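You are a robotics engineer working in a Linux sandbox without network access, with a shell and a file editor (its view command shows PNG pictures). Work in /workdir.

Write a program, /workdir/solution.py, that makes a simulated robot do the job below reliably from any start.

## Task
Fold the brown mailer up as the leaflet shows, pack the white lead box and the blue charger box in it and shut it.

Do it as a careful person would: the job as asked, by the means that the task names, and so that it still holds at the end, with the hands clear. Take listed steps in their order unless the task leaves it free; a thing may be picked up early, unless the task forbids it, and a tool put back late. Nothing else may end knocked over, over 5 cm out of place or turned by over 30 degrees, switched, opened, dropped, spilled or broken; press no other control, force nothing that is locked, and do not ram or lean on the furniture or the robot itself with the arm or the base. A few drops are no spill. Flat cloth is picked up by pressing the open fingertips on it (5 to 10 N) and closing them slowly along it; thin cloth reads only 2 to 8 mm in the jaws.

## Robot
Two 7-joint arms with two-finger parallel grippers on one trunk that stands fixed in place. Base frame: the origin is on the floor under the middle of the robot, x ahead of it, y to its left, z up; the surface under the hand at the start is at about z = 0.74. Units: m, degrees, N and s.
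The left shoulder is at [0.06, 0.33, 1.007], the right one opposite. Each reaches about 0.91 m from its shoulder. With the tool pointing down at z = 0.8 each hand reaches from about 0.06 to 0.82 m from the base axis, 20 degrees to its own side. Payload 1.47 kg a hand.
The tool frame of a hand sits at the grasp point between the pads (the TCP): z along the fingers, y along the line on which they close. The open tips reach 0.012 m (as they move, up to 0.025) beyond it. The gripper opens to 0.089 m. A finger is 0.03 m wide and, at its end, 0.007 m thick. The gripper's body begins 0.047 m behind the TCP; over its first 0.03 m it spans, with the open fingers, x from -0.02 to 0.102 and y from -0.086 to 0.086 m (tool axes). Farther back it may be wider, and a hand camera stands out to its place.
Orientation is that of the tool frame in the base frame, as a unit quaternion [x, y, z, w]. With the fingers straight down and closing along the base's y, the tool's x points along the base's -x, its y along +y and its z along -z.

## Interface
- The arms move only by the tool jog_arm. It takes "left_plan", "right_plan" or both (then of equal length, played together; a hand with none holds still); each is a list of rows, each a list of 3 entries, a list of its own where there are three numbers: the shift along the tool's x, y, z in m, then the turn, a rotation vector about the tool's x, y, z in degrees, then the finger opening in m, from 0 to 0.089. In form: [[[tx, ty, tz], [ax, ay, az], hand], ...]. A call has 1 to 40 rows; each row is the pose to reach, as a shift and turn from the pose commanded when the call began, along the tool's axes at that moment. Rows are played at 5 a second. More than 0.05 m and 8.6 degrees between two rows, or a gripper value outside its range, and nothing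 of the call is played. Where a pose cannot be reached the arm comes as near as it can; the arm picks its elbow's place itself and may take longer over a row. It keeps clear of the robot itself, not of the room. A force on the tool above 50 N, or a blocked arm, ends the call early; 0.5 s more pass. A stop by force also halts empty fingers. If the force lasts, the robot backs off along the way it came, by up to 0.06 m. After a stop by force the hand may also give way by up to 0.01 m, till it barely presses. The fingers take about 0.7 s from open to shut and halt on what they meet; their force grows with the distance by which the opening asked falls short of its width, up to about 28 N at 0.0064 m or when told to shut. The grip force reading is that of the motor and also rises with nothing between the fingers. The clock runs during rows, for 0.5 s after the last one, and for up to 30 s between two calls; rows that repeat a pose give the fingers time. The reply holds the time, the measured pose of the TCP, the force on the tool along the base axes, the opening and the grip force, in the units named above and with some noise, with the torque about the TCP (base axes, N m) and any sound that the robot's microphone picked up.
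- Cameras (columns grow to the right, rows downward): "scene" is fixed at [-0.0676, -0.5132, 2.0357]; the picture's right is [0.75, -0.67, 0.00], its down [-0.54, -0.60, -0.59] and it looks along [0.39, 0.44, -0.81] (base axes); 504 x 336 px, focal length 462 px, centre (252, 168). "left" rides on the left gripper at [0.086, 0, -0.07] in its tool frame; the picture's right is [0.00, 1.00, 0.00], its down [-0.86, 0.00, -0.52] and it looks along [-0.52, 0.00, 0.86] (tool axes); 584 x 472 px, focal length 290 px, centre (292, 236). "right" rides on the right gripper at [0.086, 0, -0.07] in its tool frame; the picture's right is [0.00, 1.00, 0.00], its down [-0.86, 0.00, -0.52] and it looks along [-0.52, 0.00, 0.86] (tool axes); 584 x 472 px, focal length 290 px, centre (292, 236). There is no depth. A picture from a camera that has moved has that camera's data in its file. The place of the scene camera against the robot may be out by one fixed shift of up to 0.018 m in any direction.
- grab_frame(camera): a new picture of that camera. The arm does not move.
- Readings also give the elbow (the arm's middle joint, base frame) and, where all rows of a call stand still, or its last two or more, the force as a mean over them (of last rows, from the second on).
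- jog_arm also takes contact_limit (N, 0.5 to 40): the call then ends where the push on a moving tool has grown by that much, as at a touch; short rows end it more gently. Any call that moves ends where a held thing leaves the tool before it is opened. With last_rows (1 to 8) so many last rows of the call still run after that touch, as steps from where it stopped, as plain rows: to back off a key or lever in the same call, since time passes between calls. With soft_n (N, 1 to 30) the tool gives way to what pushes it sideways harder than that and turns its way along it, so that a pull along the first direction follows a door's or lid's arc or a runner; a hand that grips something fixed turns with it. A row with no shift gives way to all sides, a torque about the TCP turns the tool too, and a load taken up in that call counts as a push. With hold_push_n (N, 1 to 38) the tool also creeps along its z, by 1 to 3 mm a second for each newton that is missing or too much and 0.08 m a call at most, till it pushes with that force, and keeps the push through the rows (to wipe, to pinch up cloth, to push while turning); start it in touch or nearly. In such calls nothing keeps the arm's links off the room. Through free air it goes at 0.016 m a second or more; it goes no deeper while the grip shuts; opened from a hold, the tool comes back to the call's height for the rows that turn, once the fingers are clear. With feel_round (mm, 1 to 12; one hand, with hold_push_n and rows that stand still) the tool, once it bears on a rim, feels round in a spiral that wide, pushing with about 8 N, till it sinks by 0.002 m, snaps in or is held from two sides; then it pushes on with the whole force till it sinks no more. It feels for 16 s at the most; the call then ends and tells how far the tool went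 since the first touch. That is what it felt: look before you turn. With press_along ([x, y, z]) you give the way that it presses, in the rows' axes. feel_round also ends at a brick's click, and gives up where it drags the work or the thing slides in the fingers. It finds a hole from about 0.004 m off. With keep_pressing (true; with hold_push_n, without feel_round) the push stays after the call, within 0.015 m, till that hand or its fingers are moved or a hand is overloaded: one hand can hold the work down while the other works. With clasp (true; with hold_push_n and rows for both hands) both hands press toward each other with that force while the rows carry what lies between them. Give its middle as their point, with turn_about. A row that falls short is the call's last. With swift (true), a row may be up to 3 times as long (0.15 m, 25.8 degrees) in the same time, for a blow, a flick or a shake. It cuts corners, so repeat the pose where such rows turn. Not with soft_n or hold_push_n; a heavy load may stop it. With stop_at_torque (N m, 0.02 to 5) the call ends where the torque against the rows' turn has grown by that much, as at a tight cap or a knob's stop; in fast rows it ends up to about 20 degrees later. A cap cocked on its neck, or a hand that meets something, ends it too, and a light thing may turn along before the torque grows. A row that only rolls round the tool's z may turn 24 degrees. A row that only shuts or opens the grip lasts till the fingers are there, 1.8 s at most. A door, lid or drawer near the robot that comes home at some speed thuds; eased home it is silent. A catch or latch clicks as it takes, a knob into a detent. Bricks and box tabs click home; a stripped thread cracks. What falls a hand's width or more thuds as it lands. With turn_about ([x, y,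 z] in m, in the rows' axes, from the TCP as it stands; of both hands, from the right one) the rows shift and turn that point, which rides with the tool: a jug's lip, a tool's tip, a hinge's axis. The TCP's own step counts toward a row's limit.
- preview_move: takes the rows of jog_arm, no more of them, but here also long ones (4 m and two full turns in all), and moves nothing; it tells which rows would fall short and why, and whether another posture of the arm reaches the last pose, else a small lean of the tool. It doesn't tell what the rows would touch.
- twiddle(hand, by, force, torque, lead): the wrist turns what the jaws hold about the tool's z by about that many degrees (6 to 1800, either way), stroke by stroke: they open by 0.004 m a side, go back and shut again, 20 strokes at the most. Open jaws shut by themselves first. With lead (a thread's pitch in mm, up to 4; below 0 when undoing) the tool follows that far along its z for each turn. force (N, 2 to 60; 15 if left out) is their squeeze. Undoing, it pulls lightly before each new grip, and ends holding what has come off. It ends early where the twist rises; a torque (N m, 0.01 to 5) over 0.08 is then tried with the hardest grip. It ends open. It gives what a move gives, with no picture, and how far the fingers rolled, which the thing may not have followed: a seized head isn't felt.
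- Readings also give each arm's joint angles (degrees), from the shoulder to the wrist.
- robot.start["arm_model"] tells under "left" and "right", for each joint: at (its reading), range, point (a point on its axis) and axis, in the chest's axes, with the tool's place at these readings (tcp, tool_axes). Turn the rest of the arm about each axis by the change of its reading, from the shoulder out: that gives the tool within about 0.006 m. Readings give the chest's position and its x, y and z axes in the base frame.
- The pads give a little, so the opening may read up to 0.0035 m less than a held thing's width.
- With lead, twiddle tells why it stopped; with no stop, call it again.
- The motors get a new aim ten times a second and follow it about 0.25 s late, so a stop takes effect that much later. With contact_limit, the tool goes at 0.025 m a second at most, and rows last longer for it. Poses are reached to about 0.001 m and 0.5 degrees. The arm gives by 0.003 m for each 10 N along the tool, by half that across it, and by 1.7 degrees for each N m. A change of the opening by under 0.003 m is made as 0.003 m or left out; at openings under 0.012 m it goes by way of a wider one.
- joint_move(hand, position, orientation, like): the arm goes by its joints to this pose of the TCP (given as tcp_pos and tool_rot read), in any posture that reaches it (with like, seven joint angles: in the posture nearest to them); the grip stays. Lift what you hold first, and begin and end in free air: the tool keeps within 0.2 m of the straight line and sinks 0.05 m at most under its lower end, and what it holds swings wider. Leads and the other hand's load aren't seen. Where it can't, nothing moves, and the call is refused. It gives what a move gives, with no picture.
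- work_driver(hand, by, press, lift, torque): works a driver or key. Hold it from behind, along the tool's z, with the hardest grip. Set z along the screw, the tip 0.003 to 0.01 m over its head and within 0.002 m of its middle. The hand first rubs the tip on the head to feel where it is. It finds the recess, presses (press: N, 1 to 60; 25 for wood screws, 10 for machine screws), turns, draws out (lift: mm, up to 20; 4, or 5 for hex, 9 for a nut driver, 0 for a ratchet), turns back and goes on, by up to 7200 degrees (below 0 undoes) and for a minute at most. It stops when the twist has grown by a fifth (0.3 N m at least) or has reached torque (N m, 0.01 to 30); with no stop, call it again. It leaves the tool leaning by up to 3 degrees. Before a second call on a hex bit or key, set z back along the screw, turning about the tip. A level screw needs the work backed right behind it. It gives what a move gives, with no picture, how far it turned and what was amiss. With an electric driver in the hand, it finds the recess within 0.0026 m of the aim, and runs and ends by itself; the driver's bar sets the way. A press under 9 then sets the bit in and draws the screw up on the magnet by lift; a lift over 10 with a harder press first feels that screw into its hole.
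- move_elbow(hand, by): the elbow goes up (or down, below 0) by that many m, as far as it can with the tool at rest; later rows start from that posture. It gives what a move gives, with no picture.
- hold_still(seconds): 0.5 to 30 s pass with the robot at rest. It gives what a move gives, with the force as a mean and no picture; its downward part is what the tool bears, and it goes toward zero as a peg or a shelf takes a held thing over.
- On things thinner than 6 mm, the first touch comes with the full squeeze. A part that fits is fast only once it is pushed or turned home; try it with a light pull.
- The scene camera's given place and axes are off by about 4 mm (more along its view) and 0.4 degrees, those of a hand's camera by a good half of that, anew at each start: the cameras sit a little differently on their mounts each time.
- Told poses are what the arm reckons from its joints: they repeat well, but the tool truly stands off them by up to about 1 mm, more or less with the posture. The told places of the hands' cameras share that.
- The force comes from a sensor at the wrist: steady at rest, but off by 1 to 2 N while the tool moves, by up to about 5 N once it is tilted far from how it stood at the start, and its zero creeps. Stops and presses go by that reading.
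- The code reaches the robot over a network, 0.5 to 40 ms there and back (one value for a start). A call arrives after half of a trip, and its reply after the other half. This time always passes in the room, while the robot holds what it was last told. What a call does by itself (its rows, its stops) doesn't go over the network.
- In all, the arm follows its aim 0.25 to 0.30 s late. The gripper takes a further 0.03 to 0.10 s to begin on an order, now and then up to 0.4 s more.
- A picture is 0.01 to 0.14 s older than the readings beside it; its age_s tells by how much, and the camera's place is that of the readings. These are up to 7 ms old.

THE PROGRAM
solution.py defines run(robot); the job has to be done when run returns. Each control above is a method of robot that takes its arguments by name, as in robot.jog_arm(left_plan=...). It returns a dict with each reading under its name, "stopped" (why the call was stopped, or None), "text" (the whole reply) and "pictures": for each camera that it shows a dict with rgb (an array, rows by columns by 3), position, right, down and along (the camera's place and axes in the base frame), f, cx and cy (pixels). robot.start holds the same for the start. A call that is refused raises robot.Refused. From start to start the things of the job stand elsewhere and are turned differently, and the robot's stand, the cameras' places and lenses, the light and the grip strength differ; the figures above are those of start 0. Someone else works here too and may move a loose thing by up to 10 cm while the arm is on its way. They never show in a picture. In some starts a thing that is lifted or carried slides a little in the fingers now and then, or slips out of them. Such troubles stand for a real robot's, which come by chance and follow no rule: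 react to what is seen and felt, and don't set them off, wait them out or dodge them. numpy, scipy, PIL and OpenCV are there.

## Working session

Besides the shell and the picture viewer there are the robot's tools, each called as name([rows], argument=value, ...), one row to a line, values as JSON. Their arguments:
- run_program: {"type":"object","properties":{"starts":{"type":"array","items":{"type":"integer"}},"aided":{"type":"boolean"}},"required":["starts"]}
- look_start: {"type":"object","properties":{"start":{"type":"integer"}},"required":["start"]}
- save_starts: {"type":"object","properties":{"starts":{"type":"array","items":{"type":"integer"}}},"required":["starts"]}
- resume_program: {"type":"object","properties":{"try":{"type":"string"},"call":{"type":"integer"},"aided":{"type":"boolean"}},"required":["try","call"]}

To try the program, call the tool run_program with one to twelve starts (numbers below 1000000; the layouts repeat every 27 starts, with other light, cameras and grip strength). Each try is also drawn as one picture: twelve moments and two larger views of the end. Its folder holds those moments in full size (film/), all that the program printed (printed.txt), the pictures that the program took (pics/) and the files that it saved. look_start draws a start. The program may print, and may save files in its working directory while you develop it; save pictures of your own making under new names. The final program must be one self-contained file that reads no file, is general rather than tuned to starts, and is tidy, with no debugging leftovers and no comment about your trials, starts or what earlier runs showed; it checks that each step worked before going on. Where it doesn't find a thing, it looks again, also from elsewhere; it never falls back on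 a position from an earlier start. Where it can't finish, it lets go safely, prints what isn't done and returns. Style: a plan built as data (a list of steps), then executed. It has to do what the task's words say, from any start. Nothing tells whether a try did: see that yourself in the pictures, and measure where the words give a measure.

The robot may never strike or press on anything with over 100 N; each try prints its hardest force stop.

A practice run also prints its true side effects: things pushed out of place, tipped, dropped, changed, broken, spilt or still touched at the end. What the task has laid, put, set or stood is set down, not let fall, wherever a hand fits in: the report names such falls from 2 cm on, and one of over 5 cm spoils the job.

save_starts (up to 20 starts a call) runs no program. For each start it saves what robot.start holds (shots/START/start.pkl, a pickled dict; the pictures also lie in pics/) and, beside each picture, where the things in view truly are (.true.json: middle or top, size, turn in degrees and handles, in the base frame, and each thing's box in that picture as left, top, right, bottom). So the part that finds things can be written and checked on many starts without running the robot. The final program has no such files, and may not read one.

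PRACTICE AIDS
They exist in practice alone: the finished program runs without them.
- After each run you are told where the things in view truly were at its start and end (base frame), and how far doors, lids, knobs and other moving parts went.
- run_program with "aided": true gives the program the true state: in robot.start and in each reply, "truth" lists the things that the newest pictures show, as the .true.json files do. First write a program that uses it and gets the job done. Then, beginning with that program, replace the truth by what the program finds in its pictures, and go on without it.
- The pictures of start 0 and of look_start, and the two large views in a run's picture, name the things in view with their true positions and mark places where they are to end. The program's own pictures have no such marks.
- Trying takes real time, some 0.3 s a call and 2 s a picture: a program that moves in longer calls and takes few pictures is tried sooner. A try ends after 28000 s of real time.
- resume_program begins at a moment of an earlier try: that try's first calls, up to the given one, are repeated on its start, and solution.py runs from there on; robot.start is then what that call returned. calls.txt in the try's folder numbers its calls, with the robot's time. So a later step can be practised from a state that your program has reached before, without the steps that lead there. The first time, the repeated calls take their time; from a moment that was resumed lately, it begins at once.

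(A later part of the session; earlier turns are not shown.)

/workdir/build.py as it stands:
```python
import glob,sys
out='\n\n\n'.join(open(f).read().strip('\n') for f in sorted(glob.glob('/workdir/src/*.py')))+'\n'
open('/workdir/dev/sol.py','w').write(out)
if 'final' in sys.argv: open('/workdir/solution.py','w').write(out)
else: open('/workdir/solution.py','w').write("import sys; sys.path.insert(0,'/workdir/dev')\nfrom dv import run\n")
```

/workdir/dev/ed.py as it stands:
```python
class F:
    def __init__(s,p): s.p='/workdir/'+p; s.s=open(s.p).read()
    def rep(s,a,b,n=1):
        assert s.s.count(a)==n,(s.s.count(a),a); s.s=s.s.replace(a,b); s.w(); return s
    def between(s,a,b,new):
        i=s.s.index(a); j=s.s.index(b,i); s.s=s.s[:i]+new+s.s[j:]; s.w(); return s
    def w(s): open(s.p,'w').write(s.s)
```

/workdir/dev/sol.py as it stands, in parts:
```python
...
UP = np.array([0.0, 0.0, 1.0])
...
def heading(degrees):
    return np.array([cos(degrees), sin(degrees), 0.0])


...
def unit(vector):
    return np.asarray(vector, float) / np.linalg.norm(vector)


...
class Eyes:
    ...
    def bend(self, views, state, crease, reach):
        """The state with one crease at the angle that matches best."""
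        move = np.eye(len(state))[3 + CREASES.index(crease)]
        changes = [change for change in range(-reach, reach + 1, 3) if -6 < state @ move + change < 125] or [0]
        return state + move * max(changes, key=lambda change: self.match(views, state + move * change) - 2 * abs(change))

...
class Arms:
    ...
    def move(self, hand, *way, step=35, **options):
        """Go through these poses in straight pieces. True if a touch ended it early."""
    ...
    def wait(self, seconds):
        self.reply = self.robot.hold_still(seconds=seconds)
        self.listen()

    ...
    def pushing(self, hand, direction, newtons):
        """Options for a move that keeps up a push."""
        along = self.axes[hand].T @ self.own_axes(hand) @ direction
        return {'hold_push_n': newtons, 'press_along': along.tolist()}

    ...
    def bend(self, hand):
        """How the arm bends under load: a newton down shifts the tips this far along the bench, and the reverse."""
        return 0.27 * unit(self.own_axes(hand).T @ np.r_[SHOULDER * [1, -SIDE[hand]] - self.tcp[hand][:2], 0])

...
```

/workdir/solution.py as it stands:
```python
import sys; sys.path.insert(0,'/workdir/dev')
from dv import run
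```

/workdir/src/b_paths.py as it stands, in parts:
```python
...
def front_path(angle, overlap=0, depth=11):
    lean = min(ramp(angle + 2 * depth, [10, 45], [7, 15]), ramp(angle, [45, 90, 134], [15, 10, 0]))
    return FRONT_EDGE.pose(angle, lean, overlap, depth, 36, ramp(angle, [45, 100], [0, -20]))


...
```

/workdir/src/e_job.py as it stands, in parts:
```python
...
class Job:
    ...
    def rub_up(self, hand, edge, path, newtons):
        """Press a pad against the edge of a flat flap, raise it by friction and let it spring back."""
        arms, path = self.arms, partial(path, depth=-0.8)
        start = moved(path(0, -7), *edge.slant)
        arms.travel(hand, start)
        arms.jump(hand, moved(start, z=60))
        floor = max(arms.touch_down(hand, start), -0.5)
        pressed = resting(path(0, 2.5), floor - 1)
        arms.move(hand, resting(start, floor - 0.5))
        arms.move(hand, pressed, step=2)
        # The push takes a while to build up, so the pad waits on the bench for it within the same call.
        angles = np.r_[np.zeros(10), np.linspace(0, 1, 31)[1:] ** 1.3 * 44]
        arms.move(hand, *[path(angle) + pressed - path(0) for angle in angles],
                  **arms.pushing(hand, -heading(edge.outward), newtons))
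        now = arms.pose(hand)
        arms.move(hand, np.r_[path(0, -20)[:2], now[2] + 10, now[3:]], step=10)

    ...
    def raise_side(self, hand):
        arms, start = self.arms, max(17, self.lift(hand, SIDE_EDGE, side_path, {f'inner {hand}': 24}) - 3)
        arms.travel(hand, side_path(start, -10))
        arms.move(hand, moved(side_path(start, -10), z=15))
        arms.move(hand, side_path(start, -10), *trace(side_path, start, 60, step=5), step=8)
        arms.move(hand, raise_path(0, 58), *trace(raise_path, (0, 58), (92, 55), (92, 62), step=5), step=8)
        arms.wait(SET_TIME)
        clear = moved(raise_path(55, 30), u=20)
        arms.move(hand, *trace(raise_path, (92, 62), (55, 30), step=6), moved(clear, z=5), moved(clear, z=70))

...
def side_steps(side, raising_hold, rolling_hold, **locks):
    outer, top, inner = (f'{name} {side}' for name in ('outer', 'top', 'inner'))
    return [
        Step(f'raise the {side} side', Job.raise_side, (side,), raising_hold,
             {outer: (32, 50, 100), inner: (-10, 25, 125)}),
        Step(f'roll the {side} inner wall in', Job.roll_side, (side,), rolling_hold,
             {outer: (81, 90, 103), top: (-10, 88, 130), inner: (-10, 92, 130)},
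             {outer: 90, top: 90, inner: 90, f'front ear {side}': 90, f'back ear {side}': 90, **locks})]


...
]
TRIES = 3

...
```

resume_program(try="082_start4", call=79, aided=true)

```text
start 4: the program crashed; ended at 481 s after 146 calls; force stops 1, the hardest at 50 N; side effects: mailer is still touched; mailer front is still touched; picture: runs/085_start4/film.png
truly, at the start (base frame, m): brown mailer middle [0.456, 0.027, 0.741], turned -82.0 degrees; white lead box middle [0.549, 0.334, 0.749], turned 73.0 degrees; brown mailer inside top [0.46, 0.027, 0.743], turned -82.0 degrees; blue charger box middle [0.518, -0.284, 0.751], turned -81.0 degrees; brown mailer left inner wall middle [0.429, 0.227, 0.741], turned to 0.0 degrees (shut 90.0, open 0.0); brown mailer left wall top middle [0.434, 0.192, 0.741], turned to 0.0 degrees (shut 90.0, open 0.0); brown mailer left outer wall middle [0.438, 0.156, 0.741], turned to -0.0 degrees (shut 90.0, open 0.0); brown mailer left back ear middle [0.529, 0.159, 0.741], turned to 0.0 degrees (shut 90.0, open 0.0); brown mailer right inner wall middle [0.484, -0.174, 0.741], turned to 0.0 degrees (shut 90.0, open 0.0); brown mailer right wall top middle [0.479, -0.139, 0.741], turned to 0.0 degrees (shut 90.0, open 0.0); brown mailer right front ear middle [0.384, -0.106, 0.741], turned to -0.0 degrees (shut 90.0, open 0.0); brown mailer right outer wall middle [0.474, -0.103, 0.741], turned to -0.0 degrees (shut 90.0, open 0.0); brown mailer left lid wing middle [0.622, 0.161, 0.741], turned to 0.0 degrees (shut 90.0, open 0.0); brown mailer left front ear middle [0.35, 0.134, 0.741], turned to -0.0 degrees (shut 90.0, open 0.0); brown mailer right back ear middle [0.562, -0.081, 0.741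], turned to 0.0 degrees (shut 90.0, open 0.0); brown mailer front wall middle [0.366, 0.014, 0.741], turned to 0.0 degrees (shut 90.0, open 0.0)
truly, at the end (base frame, m): brown mailer middle [0.438, 0.001, 0.741], turned -84.0 degrees; white lead box middle [0.474, 0.324, 0.749], turned 0.0 degrees; brown mailer inside top [0.442, 0.001, 0.743], turned -84.0 degrees; blue charger box middle [0.475, -0.341, 0.751], turned -1.0 degrees; brown mailer front wall middle [0.347, -0.008, 0.741], turned to -0.0 degrees (shut 90.0, open 0.0); brown mailer back wall middle [0.529, 0.01, 0.741], turned to -0.0 degrees (shut 90.0, open 0.0); brown mailer right front ear middle [0.36, -0.129, 0.742], turned to 0.0 degrees (shut 90.0, open 0.0); brown mailer left back ear middle [0.516, 0.13, 0.742], turned to 0.1 degrees (shut 90.0, open 0.0); brown mailer left outer wall middle [0.425, 0.131, 0.742], turned to 0.1 degrees (shut 90.0, open 0.0); brown mailer right back ear middle [0.539, -0.111, 0.742], turned to 0.1 degrees (shut 90.0, open 0.0); brown mailer right outer wall middle [0.45, -0.13, 0.742], turned to 0.0 degrees (shut 90.0, open 0.0); brown mailer lid middle [0.618, 0.018, 0.741], turned to 0.0 degrees (shut 90.0, open 0.0); brown mailer left wall top middle [0.422, 0.167, 0.742], turned to 0.0 degrees (shut 90.0, open 0.0); brown mailer left front ear middle [0.336, 0.113, 0.742], turned to 0.0 degrees (shut 90.0, open 0.0); brown mailer left lid wing middle [0.608, 0.129, 0.742], turned to 0.0 degrees (shut 90.0, open 0.0); brown mailer right lid wing middle [0.63, -0.092, 0.742], turned to 0.0 degrees (shut 90.0, open 0.0)
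truly, parts that move: brown mailer left inner wall turns from 90 (shut) to 0 (open) degrees: 0 at the start, 0 to 0 on the way, -0 at the end; brown mailer left wall top turns from 90 (shut) to 0 (open) degrees: 0 at the start, 0 to 0 on the way, 0 at the end; brown mailer left outer wall turns from 90 (shut) to 0 (open) degrees: -0 at the start, -0 to 0.1 on the way, 0.1 at the end; brown mailer left back ear turns from 90 (shut) to 0 (open) degrees: 0 at the start, 0 to 0.1 on the way, 0.1 at the end; brown mailer right inner wall turns from 90 (shut) to 0 (open) degrees: 0 at the start, 0 to 0 on the way, -0 at the end; brown mailer right wall top turns from 90 (shut) to 0 (open) degrees: 0 at the start, 0 to 0.1 on the way, 0.1 at the end; brown mailer right front ear turns from 90 (shut) to 0 (open) degrees: -0 at the start, -0 to -0 on the way, 0 at the end; brown mailer right outer wall turns from 90 (shut) to 0 (open) degrees: -0 at the start, -0 to 0.1 on the way, 0 at the end
Traceback (most recent call last):
  File "/workdir/dev/dv.py", line 106, in run
    if hasattr(cfg,'go'): cfg.go(job,P,log)
                          ~~~~~~^^^^^^^^^^^
  File "/workdir/dev/cfg.py", line 26, in go
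    p=pose_at((40,-108,0),0,0,0,12); arms.move(hand,moved(p,z=65),moved(p,z=8),*[moved(p,z=0)]*15,moved(p,z=20))
                                     ~~~~~~~~~^^^^^^^^^^^^^^^^^^^^^^^^^^^^^^^^^^^^^^^^^^^^^^^^^^^^^^^^^^^^^^^^^^
  File "/workdir/dev/sol.py", line 716, in move
    return self.play({hand: [self.target(hand, pose) for pose in poses[1:]]}, **options)
           ~~~~~~~~~^^^^^^^^^^^^^^^^^^^^^^^^^^^^^^^^^^^^^^^^^^^^^^^^^^^^^^^^^^^^^^^^^^^^
  File "/workdir/dev/sol.py", line 704, in play
    raise Trouble('a hand met something hard')
sol.Trouble: a hand met something hard
```

```bash
cd /workdir && dev/S 1 200 | sed 's/\. / /g; s/\.\]/]/g; s/  */ /g; s/\[4[0-9][0-9].*//' | paste - - 
```

```text
/workdir/runs/085_start4/	A floor-0.2 z0.0 [-3 -4 3] a0.0 -> 1 [ 2 -12 5] 41 
E floor0.1 z0.0 [-3 -3 3] a8.4 -> 1 [-0 -4 -0] 64 	Q floor3.0 z1.8 [-0 -1 2] a9.2 -> 1 [-0 -2 -2] 56 
R floor0.9 z-0.4 [-1 -2 3] a11.1 -> 1 [ 0 -3 -2] 58 	A floor0.2 z0.1 [-1 -1 3] a5.7 -> 1 [-1 -4 -0] 64 
E floor0.8 z-0.2 [-1 -1 0] a11.3 -> 1 [ 1 -3 -2] 77 	Q floor0.5 z0.0 [-3 -3 2] a5.4 -> 1 [ 2 -2 -1] 57 
R floor1.0 z0.0 [-2 -1 3] a12.0 -> 1 [ 0 -2 -2] 62 	A floor0.5 z-0.2 [-3 -5 3] a4.9 -> 1 [-1 -3 -2] 67 
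E floor1.0 z0.2 [-0 0 0] a13.2 -> 1 [-0 -3 -2] 86 	Q floor0.3 z-0.3 [-3 -4 3] a4.6 -> 1 [ 0 -2 -1] 58 
R floor1.4 z-0.3 [-0 0 0] a13.1 -> 1 [ 0 -2 -1] 67 	A floor0.2 z-0.1 [-3 -3 3] a5.2 -> 1 [-0 -2 -3] 71 
E floor1.4 z0.3 [0 0 0] a13.9 -> 1 [-0 -3 -2] 91 	
```

```bash
cd /workdir && cat > dev/e1.py <<'E'
from ed import F
b=F('src/b_paths.py')
b.rep("[10, 45], [7, 15]), ramp","[10, 45], [4, 15]), ramp").rep("overlap, depth, 36, ramp","overlap, depth, 36 if depth > 0 else 58, ramp")
e=F('src/e_job.py')
e.rep('''        arms.move(hand, *[path(angle) + pressed - path(0) for angle in angles],
                  **arms.pushing(hand, -heading(edge.outward), newtons))
''','''        push = unit(0.8 * max(0, arms.bend(hand) @ outward) * UP - outward)
        arms.move(hand, *[path(angle) + pressed - path(0) for angle in angles], **arms.pushing(hand, push, newtons))
        arms.wait(3)
''')
e.rep("arms, path = self.arms, partial(path, depth=-0.8)","arms, path, outward = self.arms, partial(path, depth=-0.8), heading(edge.outward)")
e.rep("{f'inner {hand}': 24}","{f'inner {hand}': 20}").rep("inner: (-10, 25, 125)","inner: (-10, 22, 125)")
e.rep("TRIES = 3","TRIES = 4")
E
cd dev && python3 e1.py && cd .. && python3 build.py && echo "RESUME=None; FROM=0; UNTIL=0; TRIES=3; DUMP=True; PRINT=False; TOL=2.9" > dev/cfg.py; cat > dev/R <<'E'
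#!/bin/bash
# outcomes of the rubs of a run
for d in /workdir/runs/$1*/; do echo $d; grep -v ' join ' $d/log.txt | sed 's/|[lr]F\[[^]]*\]//; s/ j\[[^]]*\]//; s/\. / /g; s/\.\]/]/g; s/  */ /g' | awk '{t=substr($2,2)+0; if ($2 ~ /^t[0-9]/) { if (t-p>=7 && t-p<=10 && prev ~ / [2-7](\.[0-9])? ?\] F/) {print "  " $0}; p=t; prev=$0}}' | cut -c1-100; done
E
chmod +x dev/R
```

```text
(no output)
```

run_program(starts=[6,8,9,10], aided=true)

```text
start 6: the program ran to its end; ended at 1206 s after 517 calls; force stops 0; side effects: none; picture: runs/086_start6/film.png
truly, at the start (base frame, m): brown mailer middle [0.501, 0.069, 0.741], turned -144.0 degrees; white lead box middle [0.486, 0.448, 0.749], turned -12.0 degrees; brown mailer inside top [0.503, 0.066, 0.743], turned -144.0 degrees; blue charger box middle [0.496, -0.311, 0.751], turned -33.0 degrees; brown mailer right back ear middle [0.457, -0.076, 0.741], turned to 0.0 degrees (shut 90.0, open 0.0); brown mailer right lid wing middle [0.52, -0.144, 0.741], turned to 0.0 degrees (shut 90.0, open 0.0); brown mailer right outer wall middle [0.396, -0.009, 0.741], turned to -0.0 degrees (shut 90.0, open 0.0); brown mailer right wall top middle [0.367, -0.031, 0.741], turned to 0.0 degrees (shut 90.0, open 0.0); brown mailer right inner wall middle [0.339, -0.051, 0.741], turned to 0.0 degrees (shut 90.0, open 0.0); brown mailer back wall middle [0.556, -0.005, 0.741], turned to -0.0 degrees (shut 90.0, open 0.0); brown mailer lid middle [0.609, -0.077, 0.741], turned to -0.0 degrees (shut 90.0, open 0.0); brown mailer right front ear middle [0.35, 0.069, 0.741], turned to -0.0 degrees (shut 90.0, open 0.0); brown mailer front wall middle [0.447, 0.142, 0.741], turned to 0.0 degrees (shut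 90.0, open 0.0); brown mailer tuck flap middle [0.66, -0.146, 0.741], turned to -0.0 degrees (shut 90.0, open 0.0); brown mailer left front ear middle [0.545, 0.213, 0.741], turned to -0.0 degrees (shut 90.0, open 0.0); brown mailer left back ear middle [0.652, 0.068, 0.741], turned to 0.0 degrees (shut 90.0, open 0.0)
truly, at the end (base frame, m): brown mailer right wall top middle [0.419, -0.089, 0.807], turned to 87.6 degrees (shut 90.0, open 0.0); brown mailer left wall top middle [0.425, 0.101, 0.807], turned to 84.4 degrees (shut 90.0, open 0.0); brown mailer right outer wall middle [0.419, -0.092, 0.774], turned to 89.6 degrees (shut 90.0, open 0.0); brown mailer left outer wall middle [0.426, 0.105, 0.774], turned to 89.6 degrees (shut 90.0, open 0.0); brown mailer right inner wall middle [0.419, -0.085, 0.775], turned to 91.8 degrees (shut 90.0, open 0.0); brown mailer right lid wing middle [0.42, -0.081, 0.78], turned to 90.3 degrees (shut 90.0, open 0.0); brown mailer left inner wall middle [0.425, 0.097, 0.775], turned to 94.9 degrees (shut 90.0, open 0.0); brown mailer left lid wing middle [0.426, 0.093, 0.78], turned to 90.4 degrees (shut 90.0, open 0.0); brown mailer lid middle [0.423, 0.006, 0.804], turned to 91.1 degrees (shut 90.0, open 0.0); brown mailer tuck flap middle [0.366, 0.008, 0.773], turned to 88.5 degrees (shut 90.0, open 0.0); brown mailer front wall middle [0.363, 0.008, 0.774], turned to 89.3 degrees (shut 90.0, open 0.0); brown mailer back wall middle [0.481, 0.004, 0.774], turned to 91.1 degrees (shut 90.0, open 0.0); blue t-shirt middle [0.606, 0.653, 0.784], its own corners (two of the hem, then the upper outer ends) [[0.513, 0.645, 0.743], [0.617, 0.671, 0.742], [0.526, 0.528, 0.752], [0.538, 0.712, 0.741]], the middle of its top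 edge [0.716, 0.622, 0.744], 12% lying open
truly, parts that move: brown mailer right back ear turns from 90 (shut) to 0 (open) degrees: 0 at the start, -3.4 to 148 on the way, 89.5 at the end; brown mailer right lid wing turns from 90 (shut) to 0 (open) degrees: 0 at the start, -0.5 to 155 on the way, 90.3 at the end; brown mailer right outer wall turns from 90 (shut) to 0 (open) degrees: -0 at the start, -0 to 90.4 on the way, 89.6 at the end; brown mailer right wall top turns from 90 (shut) to 0 (open) degrees: 0 at the start, -0.3 to 90.2 on the way, 87.6 at the end; brown mailer right inner wall turns from 90 (shut) to 0 (open) degrees: 0 at the start, 0 to 126.9 on the way, 91.8 at the end; brown mailer back wall turns from 90 (shut) to 0 (open) degrees: -0 at the start, -0 to 91.1 on the way, 91.1 at the end; brown mailer lid turns from 90 (shut) to 0 (open) degrees: -0 at the start, -6.5 to 91.2 on the way, 91.1 at the end; brown mailer right front ear turns from 90 (shut) to 0 (open) degrees: -0 at the start, -2.3 to 149.4 on the way, 89.5 at the end
The mailer is packed and shut.

start 8: the program ran to its end; ended at 1188 s after 527 calls; force stops 1, the hardest at 50 N; side effects: none; picture: runs/086_start8/film.png
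truly, at the start (base frame, m): brown mailer middle [0.515, 0.008, 0.741], turned -46.0 degrees; white lead box middle [0.597, 0.399, 0.749], turned -165.0 degrees; brown mailer inside top [0.518, 0.01, 0.743], turned -46.0 degrees; blue charger box middle [0.588, -0.284, 0.751], turned -17.0 degrees; brown mailer right front ear middle [0.533, -0.142, 0.741], turned to -0.0 degrees (shut 90.0, open 0.0); brown mailer front wall middle [0.449, -0.055, 0.741], turned to 0.0 degrees (shut 90.0, open 0.0); brown mailer left inner wall middle [0.375, 0.154, 0.741], turned to 0.0 degrees (shut 90.0, open 0.0); brown mailer left wall top middle [0.4, 0.129, 0.741], turned to -0.0 degrees (shut 90.0, open 0.0); brown mailer left back ear middle [0.496, 0.158, 0.741], turned to 0.0 degrees (shut 90.0, open 0.0); brown mailer left outer wall middle [0.424, 0.103, 0.741], turned to -0.0 degrees (shut 90.0, open 0.0); brown mailer right outer wall middle [0.605, -0.087, 0.741], turned to -0.0 degrees (shut 90.0, open 0.0); brown mailer right wall top middle [0.63, -0.113, 0.741], turned to 0.0 degrees (shut 90.0, open 0.0); brown mailer left lid wing middle [0.57, 0.214, 0.741], turned to 0.0 degrees (shut 90.0, open 0.0); brown mailer left front ear middle [0.366, 0.033, 0.741], turned to -0.0 degrees (shut 90.0, open 0.0); brown mailer right inner wall middle [0.654, -0.139, 0.741], turned to 0.0 degrees (shut 90.0, open 0.0); brown mailer back wall middle [0.581, 0.071, 0.741], turned to -0.0 degrees (shut 90.0, open 0.0)
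truly, at the end (base frame, m): brown mailer right wall top middle [0.423, -0.093, 0.807], turned to 86.5 degrees (shut 90.0, open 0.0); brown mailer left wall top middle [0.423, 0.098, 0.807], turned to 86.0 degrees (shut 90.0, open 0.0); brown mailer right outer wall middle [0.423, -0.096, 0.774], turned to 89.6 degrees (shut 90.0, open 0.0); brown mailer left outer wall middle [0.423, 0.101, 0.774], turned to 89.6 degrees (shut 90.0, open 0.0); brown mailer right inner wall middle [0.423, -0.089, 0.775], turned to 92.9 degrees (shut 90.0, open 0.0); brown mailer left inner wall middle [0.423, 0.094, 0.775], turned to 93.3 degrees (shut 90.0, open 0.0); brown mailer right lid wing middle [0.424, -0.084, 0.78], turned to 91.0 degrees (shut 90.0, open 0.0); brown mailer left lid wing middle [0.424, 0.089, 0.78], turned to 92.4 degrees (shut 90.0, open 0.0); brown mailer lid middle [0.423, 0.003, 0.804], turned to 91.1 degrees (shut 90.0, open 0.0); brown mailer back wall middle [0.481, 0.003, 0.774], turned to 91.1 degrees (shut 90.0, open 0.0); brown mailer tuck flap middle [0.367, 0.003, 0.773], turned to 88.5 degrees (shut 90.0, open 0.0); brown mailer front wall middle [0.364, 0.003, 0.774], turned to 89.3 degrees (shut 90.0, open 0.0)
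truly, parts that move: brown mailer right front ear turns from 90 (shut) to 0 (open) degrees: -0 at the start, -0.9 to 149.9 on the way, 89.5 at the end; brown mailer front wall turns from 90 (shut) to 0 (open) degrees: 0 at the start, 0 to 134.6 on the way, 89.3 at the end; brown mailer left inner wall turns from 90 (shut) to 0 (open) degrees: 0 at the start, 0 to 122.5 on the way, 93.3 at the end; brown mailer left wall top turns from 90 (shut) to 0 (open) degrees: -0 at the start, -0.1 to 90.4 on the way, 86 at the end; brown mailer left back ear turns from 90 (shut) to 0 (open) degrees: 0 at the start, -1.5 to 147.1 on the way, 89.5 at the end; brown mailer left outer wall turns from 90 (shut) to 0 (open) degrees: -0 at the start, -1.1 to 99.1 on the way, 89.6 at the end; brown mailer right outer wall turns from 90 (shut) to 0 (open) degrees: -0 at the start, -0 to 90.5 on the way, 89.6 at the end; brown mailer right wall top turns from 90 (shut) to 0 (open) degrees: 0 at the start, -0.1 to 89.1 on the way, 86.5 at the end
Could not lift the back wall: a hand met something hard
The mailer is packed and shut.

start 9: the program ran to its end; ended at 1203 s after 523 calls; force stops 0; side effects: none; picture: runs/086_start9/film.png
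truly, at the start (base frame, m): brown mailer middle [0.462, 0.18, 0.741], turned -65.0 degrees; white lead box middle [0.55, 0.449, 0.749], turned -109.0 degrees; brown mailer inside top [0.465, 0.181, 0.743], turned -65.0 degrees; blue charger box middle [0.555, -0.199, 0.751], turned -104.0 degrees; brown mailer right inner wall middle [0.548, -0.003, 0.741], turned to 0.0 degrees (shut 90.0, open 0.0); brown mailer right wall top middle [0.533, 0.029, 0.741], turned to 0.0 degrees (shut 90.0, open 0.0); brown mailer right outer wall middle [0.518, 0.061, 0.741], turned to -0.0 degrees (shut 90.0, open 0.0); brown mailer right front ear middle [0.432, 0.031, 0.741], turned to -0.0 degrees (shut 90.0, open 0.0); brown mailer right back ear middle [0.595, 0.109, 0.741], turned to 0.0 degrees (shut 90.0, open 0.0); brown mailer left inner wall middle [0.375, 0.362, 0.741], turned to 0.0 degrees (shut 90.0, open 0.0); brown mailer left wall top middle [0.39, 0.33, 0.741], turned to 0.0 degrees (shut 90.0, open 0.0); brown mailer left back ear middle [0.491, 0.328, 0.741], turned to 0.0 degrees (shut 90.0, open 0.0); brown mailer left outer wall middle [0.405, 0.298, 0.741], turned to -0.0 degrees (shut 90.0, open 0.0); brown mailer left lid wing middle [0.578, 0.358, 0.741], turned to 0.0 degrees (shut 90.0, open 0.0); brown mailer front wall middle [0.379, 0.141, 0.741], turned to 0.0 degrees (shut 90.0, open 0.0); brown mailer right lid wing middle [0.674, 0.157, 0.741], turned to 0.0 degrees (shut 90.0, open 0.0)
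truly, at the end (base frame, m): brown mailer left wall top middle [0.42, 0.105, 0.807], turned to 84.2 degrees (shut 90.0, open 0.0); brown mailer right wall top middle [0.423, -0.085, 0.807], turned to 87.2 degrees (shut 90.0, open 0.0); brown mailer left outer wall middle [0.42, 0.109, 0.774], turned to 89.6 degrees (shut 90.0, open 0.0); brown mailer right outer wall middle [0.423, -0.088, 0.774], turned to 89.6 degrees (shut 90.0, open 0.0); brown mailer left inner wall middle [0.42, 0.101, 0.775], turned to 95.2 degrees (shut 90.0, open 0.0); brown mailer left lid wing middle [0.421, 0.097, 0.78], turned to 89.1 degrees (shut 90.0, open 0.0); brown mailer right lid wing middle [0.424, -0.077, 0.78], turned to 89.1 degrees (shut 90.0, open 0.0); brown mailer right inner wall middle [0.423, -0.081, 0.775], turned to 92.1 degrees (shut 90.0, open 0.0); brown mailer lid middle [0.422, 0.01, 0.804], turned to 91.1 degrees (shut 90.0, open 0.0); brown mailer back wall middle [0.48, 0.011, 0.774], turned to 91.1 degrees (shut 90.0, open 0.0); brown mailer tuck flap middle [0.365, 0.009, 0.773], turned to 88.5 degrees (shut 90.0, open 0.0); brown mailer front wall middle [0.362, 0.009, 0.774], turned to 89.3 degrees (shut 90.0, open 0.0)
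truly, parts that move: brown mailer right inner wall turns from 90 (shut) to 0 (open) degrees: 0 at the start, 0 to 126 on the way, 92.1 at the end; brown mailer right wall top turns from 90 (shut) to 0 (open) degrees: 0 at the start, -0.1 to 89.8 on the way, 87.2 at the end; brown mailer right outer wall turns from 90 (shut) to 0 (open) degrees: -0 at the start, -0 to 90.5 on the way, 89.6 at the end; brown mailer right front ear turns from 90 (shut) to 0 (open) degrees: -0 at the start, -1.2 to 149.6 on the way, 89.5 at the end; brown mailer right back ear turns from 90 (shut) to 0 (open) degrees: 0 at the start, -3.2 to 145.5 on the way, 89.5 at the end; brown mailer left inner wall turns from 90 (shut) to 0 (open) degrees: 0 at the start, 0 to 132.8 on the way, 95.2 at the end; brown mailer left wall top turns from 90 (shut) to 0 (open) degrees: 0 at the start, -0.1 to 88.7 on the way, 84.2 at the end; brown mailer left back ear turns from 90 (shut) to 0 (open) degrees: 0 at the start, -3.2 to 147.3 on the way, 89.5 at the end
The mailer is packed and shut.

start 10: the program ran to its end; ended at 1218 s after 535 calls; force stops 1, the hardest at 50 N; side effects: none; picture: runs/086_start10/film.png
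truly, at the start (base frame, m): brown mailer middle [0.504, -0.1, 0.741], turned -74.0 degrees; white lead box middle [0.578, 0.186, 0.749], turned 85.0 degrees; brown mailer inside top [0.508, -0.099, 0.743], turned -74.0 degrees; blue charger box middle [0.528, -0.473, 0.751], turned -63.0 degrees; brown mailer left wall top middle [0.458, 0.06, 0.741], turned to 0.0 degrees (shut 90.0, open 0.0); brown mailer left inner wall middle [0.448, 0.094, 0.741], turned to 0.0 degrees (shut 90.0, open 0.0); brown mailer left outer wall middle [0.468, 0.026, 0.741], turned to -0.0 degrees (shut 90.0, open 0.0); brown mailer left back ear middle [0.557, 0.042, 0.741], turned to 0.0 degrees (shut 90.0, open 0.0); brown mailer left front ear middle [0.384, -0.009, 0.741], turned to -0.0 degrees (shut 90.0, open 0.0); brown mailer right front ear middle [0.451, -0.242, 0.741], turned to -0.0 degrees (shut 90.0, open 0.0); brown mailer front wall middle [0.417, -0.125, 0.741], turned to 0.0 degrees (shut 90.0, open 0.0); brown mailer left lid wing middle [0.648, 0.057, 0.741], turned to 0.0 degrees (shut 90.0, open 0.0); brown mailer back wall middle [0.592, -0.074, 0.741], turned to -0.0 degrees (shut 90.0, open 0.0); brown mailer right outer wall middle [0.541, -0.226, 0.741], turned to -0.0 degrees (shut 90.0, open 0.0); brown mailer right wall top middle [0.551, -0.26, 0.741], turned to 0.0 degrees (shut 90.0, open 0.0); brown mailer right inner wall middle [0.561, -0.294, 0.741], turned to 0.0 degrees (shut 90.0, open 0.0)
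truly, at the end (base frame, m): brown mailer left wall top middle [0.43, 0.093, 0.807], turned to 85.4 degrees (shut 90.0, open 0.0); brown mailer right wall top middle [0.428, -0.098, 0.807], turned to 86.8 degrees (shut 90.0, open 0.0); brown mailer left outer wall middle [0.43, 0.096, 0.774], turned to 89.6 degrees (shut 90.0, open 0.0); brown mailer right outer wall middle [0.428, -0.101, 0.774], turned to 89.6 degrees (shut 90.0, open 0.0); brown mailer left inner wall middle [0.43, 0.089, 0.775], turned to 93.9 degrees (shut 90.0, open 0.0); brown mailer left lid wing middle [0.431, 0.085, 0.78], turned to 89.1 degrees (shut 90.0, open 0.0); brown mailer right inner wall middle [0.428, -0.094, 0.775], turned to 92.6 degrees (shut 90.0, open 0.0); brown mailer right lid wing middle [0.429, -0.09, 0.78], turned to 89.1 degrees (shut 90.0, open 0.0); brown mailer lid middle [0.429, -0.002, 0.804], turned to 91.1 degrees (shut 90.0, open 0.0); brown mailer tuck flap middle [0.373, -0.002, 0.773], turned to 88.5 degrees (shut 90.0, open 0.0); brown mailer front wall middle [0.37, -0.002, 0.774], turned to 89.3 degrees (shut 90.0, open 0.0); brown mailer back wall middle [0.488, -0.003, 0.774], turned to 91.1 degrees (shut 90.0, open 0.0); blue t-shirt middle [0.656, 0.503, 0.784], its own corners (two of the hem, then the upper outer ends) [[0.563, 0.495, 0.743], [0.667, 0.521, 0.742], [0.576, 0.378, 0.752], [0.588, 0.562, 0.741]], the middle of its top edge [0.766, 0.472, 0.744], 12% lying open
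truly, parts that move: brown mailer left wall top turns from 90 (shut) to 0 (open) degrees: 0 at the start, -0.1 to 89.7 on the way, 85.4 at the end; brown mailer left inner wall turns from 90 (shut) to 0 (open) degrees: 0 at the start, 0 to 137.2 on the way, 93.9 at the end; brown mailer left outer wall turns from 90 (shut) to 0 (open) degrees: -0 at the start, -0.6 to 98.2 on the way, 89.6 at the end; brown mailer left back ear turns from 90 (shut) to 0 (open) degrees: 0 at the start, -3.9 to 145.6 on the way, 89.5 at the end; brown mailer left front ear turns from 90 (shut) to 0 (open) degrees: -0 at the start, -1.3 to 148.7 on the way, 89.5 at the end; brown mailer right front ear turns from 90 (shut) to 0 (open) degrees: -0 at the start, -1.3 to 149.2 on the way, 89.5 at the end; brown mailer front wall turns from 90 (shut) to 0 (open) degrees: 0 at the start, 0 to 134.9 on the way, 89.3 at the end; brown mailer left lid wing turns from 90 (shut) to 0 (open) degrees: 0 at the start, 0 to 151.9 on the way, 89.1 at the end
Could not raise the front wall: a hand met something hard
The mailer is packed and shut.
```

```bash
cd /workdir && dev/S 4 140 | grep -B1 '!!\|runs' | grep -v '^--'; dev/R 086
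```

```text
/workdir/runs/086_start6/
21 shut the lid @489 t1198 [422.   6. -92.] lid=91 tuck=88
!! The mailer is packed and shut.
/workdir/runs/086_start8/
5 lift the back wall @116 t273 [427.   6. -90.] lid=5
!! Could not lift the back wall: a hand met something hard
21 shut the lid @499 t1181 [423.   3. -90.] lid=91 tuck=88
!! The mailer is packed and shut.
/workdir/runs/086_start9/
21 shut the lid @495 t1195 [422.  10. -89.] lid=91 tuck=88
!! The mailer is packed and shut.
/workdir/runs/086_start10/
4 raise the front wall @64 t161 [428.   1. -89.] 
!! Could not raise the front wall: a hand met something hard
21 shut the lid @507 t1211 [429.  -2. -90.] lid=91 tuck=88
!! The mailer is packed and shut.
/workdir/runs/086_start10/
  110 t213 r[ 40.4 -69.7 54 ] F[ 2 -11 6] o60/6N front=46 AT[432 0 -87 0] 
  144 t291 r[ 94.5 103.3 131 ] F[-0 0 -0] o66 lid=6 AT[428 2 -88 0] 
  157 t325 r[ 92 104.1 129 ] F[ 2 2 -0] o66 back=25 lid=50 wingR=9 AT[425 3 -89 0] 
  272 t607 l[182.1 -0.8 59.6] F[ 9 -6 9] o46/4N topL=8 innerL=44 AT[426 -2 -90 0] 
  342 t785 r[178.1 0.3 60.8] F[ 8 -2 8] o46/4N topR=9 innerR=44 AT[427 5 -90 0] 
/workdir/runs/086_start6/
  99 t200 r[ 41.6 -70.6 53.1] F[ 2 -10 5] o60/6N front=45 AT[432 1 -90 0] 
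  133 t278 r[ 94 102.1 131.3] F[ 1 -1 0] o66 lid=6 AT[427 3 -92 0] 
  146 t310 r[ 90.8 98.7 128.3] F[ 2 1 -0] o66 back=28 lid=49 wingR=8 AT[424 4 -93 0] 
  261 t605 l[182.8 -0 59.7] F[ 8 -2 7] o45/3N topL=10 innerL=42 AT[424 0 -93 0] 
  336 t794 r[181.1 0.5 59.2] F[ 9 -2 8] o46/4N topR=11 innerR=39 AT[422 11 -92 0] 
/workdir/runs/086_start8/
  137 t273 r[ 95.8 150.6 88.9] F[ 0 -0 0] o66 lid=5 AT[427 6 -90 0] STOP ['stopped in row 34 (left h
  158 t317 r[ 95.1 114.2 127.5] F[0 1 0] o67 back=30 lid=37 wingR=6 AT[424 7 -91 0] 
  273 t604 l[183.8 0.3 58.5] F[ 7 -3 6] o44/3N topL=10 innerL=43 AT[422 4 -91 0] 
  347 t787 r[178.3 0.4 60 ] F[ 9 -1 8] o46/4N topR=10 innerR=43 AT[420 12 -90 0] 
/workdir/runs/086_start9/
  109 t211 r[ 40.4 -69.9 53.3] F[ 1 -11 5] o60/6N front=45 AT[434 8 -85 0] 
  143 t287 r[ 92.4 99.4 130.6] F[-0 -1 -0] o66 lid=6 AT[428 11 -87 0] 
  156 t319 r[ 89.9 92 130.7] F[2 2 0] o66 back=31 lid=50 wingR=8 AT[424 12 -88 0] 
  270 t608 l[184.9 -0.6 58.9] F[ 8 -3 7] o45/4N topL=11 innerL=39 AT[424 7 -89 0] 
  343 t786 r[177.9 0.9 60.3] F[ 8 -1 8] o46/3N topR=10 innerR=43 AT[421 16 -88 0] 
```

```bash
cd /workdir && cat dev/cfg.py && cat build.py && wc -l src/* && dev/G 086_start10 4 5 200 | head -80
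```

```text
RESUME=None; FROM=0; UNTIL=0; TRIES=3; DUMP=True; PRINT=False; TOL=2.9
import glob,sys
out='\n\n\n'.join(open(f).read().strip('\n') for f in sorted(glob.glob('/workdir/src/*.py')))+'\n'
open('/workdir/dev/sol.py','w').write(out)
if 'final' in sys.argv: open('/workdir/solution.py','w').write(out)
else: open('/workdir/solution.py','w').write("import sys; sys.path.insert(0,'/workdir/dev')\nfrom dv import run\n")
  222 src/a_model.py
  144 src/b_paths.py
  252 src/c_vision.py
  174 src/d_arms.py
  570 src/e_job.py
 1362 total
== step 4 raise the front wall from call 64
68 t136 l[ 0.6 34 109.3] F[-1 -1 0] o0/17N 
69 t136 l[-0.3 34.9 61.5] F[-1 -1 0] o0/17N 
70 t139 l[-0.1 34.9 16.6] F[-1 -0 0] o0/17N 
71 t141 l[-0.1 35.1 8.6] F[-1 -0 1] o0/17N STOP 
72 t143 l[-0 35.1 7.5] F[-3 -0 29] o0/17N 
73 t144 l[ 0 35.1 7.4] F[-2 1 29] o0/17N 
74 t147 r[189.6 -50.6 244.6] F[-0 0 -0] o0/17N 
 >10 follow True sh0.90 err[ 0.5 -0.3 -0.3] 
77 t151 r[ 29.7 -101.3 110.1] F[-0 -0 0] o58 
79 t152 r[ 30.9 -102 58.2] F[-0 0 -0] o58 
80 t155 r[ 30.9 -102.2 12.2] F[0 0 0] o58 
81 t157 r[ 30.6 -102.2 2.4] F[-0 0 0] o58 STOP 
82 t158 r[ 30.6 -101.9 2.6] F[-2 0 2] o58 
83 t160 r[ 35.8 -98.6 2.3] F[ -9 -10 4] o60/6N 
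84 t161 r[ 40.2 -92.9 3.2] F[0 0 0] o62 STOP [' 4 (left hand): the force on the tool passed its limit at 50 N (the readings are from after the stop); the commanded pose is n']
## 4 raise the front wall @64 t161 [428 1 -89] 
## !! Could not raise the front wall: a hand met something hard
85 t162 r[ 39.1 -93.6 2 ] F[-1 -2 0] o76 
86 t163 r[ 38.8 -93.9 110.2] F[-0 -0 0] o76 AT[429 1 -89 0] 
87 t166 r[288.8 0.4 170.2] F[0 0 0] o0/17N 
88 t168 l[ -2.6 45.2 121.4] F[-1 -1 -0] o0/17N 
== step 4 raise the front wall from call 89
90 t174 r[191.5 -50 246.2] F[-0 0 -0] o0/17N 
 >11 follow True sh0.88 err[ 0.6 -0.7 0.5] front=3/0
94 t180 l[ -0.8 35 109.2] F[-1 -1 0] o0/18N 
95 t181 l[ 0.2 35 61.6] F[-1 -1 1] o0/17N 
96 t184 l[ 0.1 35.3 17.2] F[-1 -1 0] o0/17N 
97 t186 l[ 0.1 35.2 8.5] F[-1 -1 1] o0/17N STOP 
98 t188 l[ 0.1 34.9 7 ] F[-4 -0 31] o0/17N 
99 t189 l[ 0.1 35 7 ] F[-1 1 30] o0/17N 
100 t192 r[191.1 -49.1 244.5] F[-0 0 -0] o0/16N 
 >12 follow True sh0.90 err[ 0.2 -0.7 0.4] 
103 t196 r[ 29.9 -103.3 110.6] F[-0 0 0] o58 
105 t198 r[ 31.4 -102.2 57.4] F[0 0 0] o58 
106 t200 r[ 30.3 -101.8 12.6] F[-0 0 0] o58 
107 t202 r[ 30.5 -101.3 2.8] F[-0 0 0] o58 STOP 
108 t203 r[ 31.5 -103.1 2.8] F[0 0 0] o58 
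109 t205 r[ 38.2 -93.5 2.4] F[-3 -4 2] o59 
110 t213 r[ 40.4 -69.7 54 ] F[ 2 -11 6] o60/6N front=46 AT[432 0 -87 0] 
111 t217 hold |rF[ 2 -10 6] 
112 t219 r[ 39.3 -109.4 62.6] F[-0 0 0] o58 front=22 
113 t222 r[189.2 -50 244.7] F[-0 0 -0] o0/20N 
 >13 follow True sh0.94 err[ 0.8 -0.1 0 ] front=23/22
116 t227 r[ 40.4 -106.6 112.2] F[-0 0 0] o36 
117 t228 r[ 39.8 -107.9 32.4] F[-0 0 0] o36 
118 t235 r[39.6 -5.2 43 ] F[-1 -4 2] o37 front=134 
119 t240 hold |rF[-2 -3 2] 
120 t243 r[ 39.3 -63.7 96.4] F[-0 0 -0] o50 front=78 
121 t245 r[190.3 -50.3 246.1] F[-1 0 -0] o0/18N 
 >14 follow True sh0.93 err[ 1.2 -0 0.1] front=78/78
## 4 raise the front wall @89 t246 [432 0 -87] front=78
== step 5 lift the back wall from call 123
```

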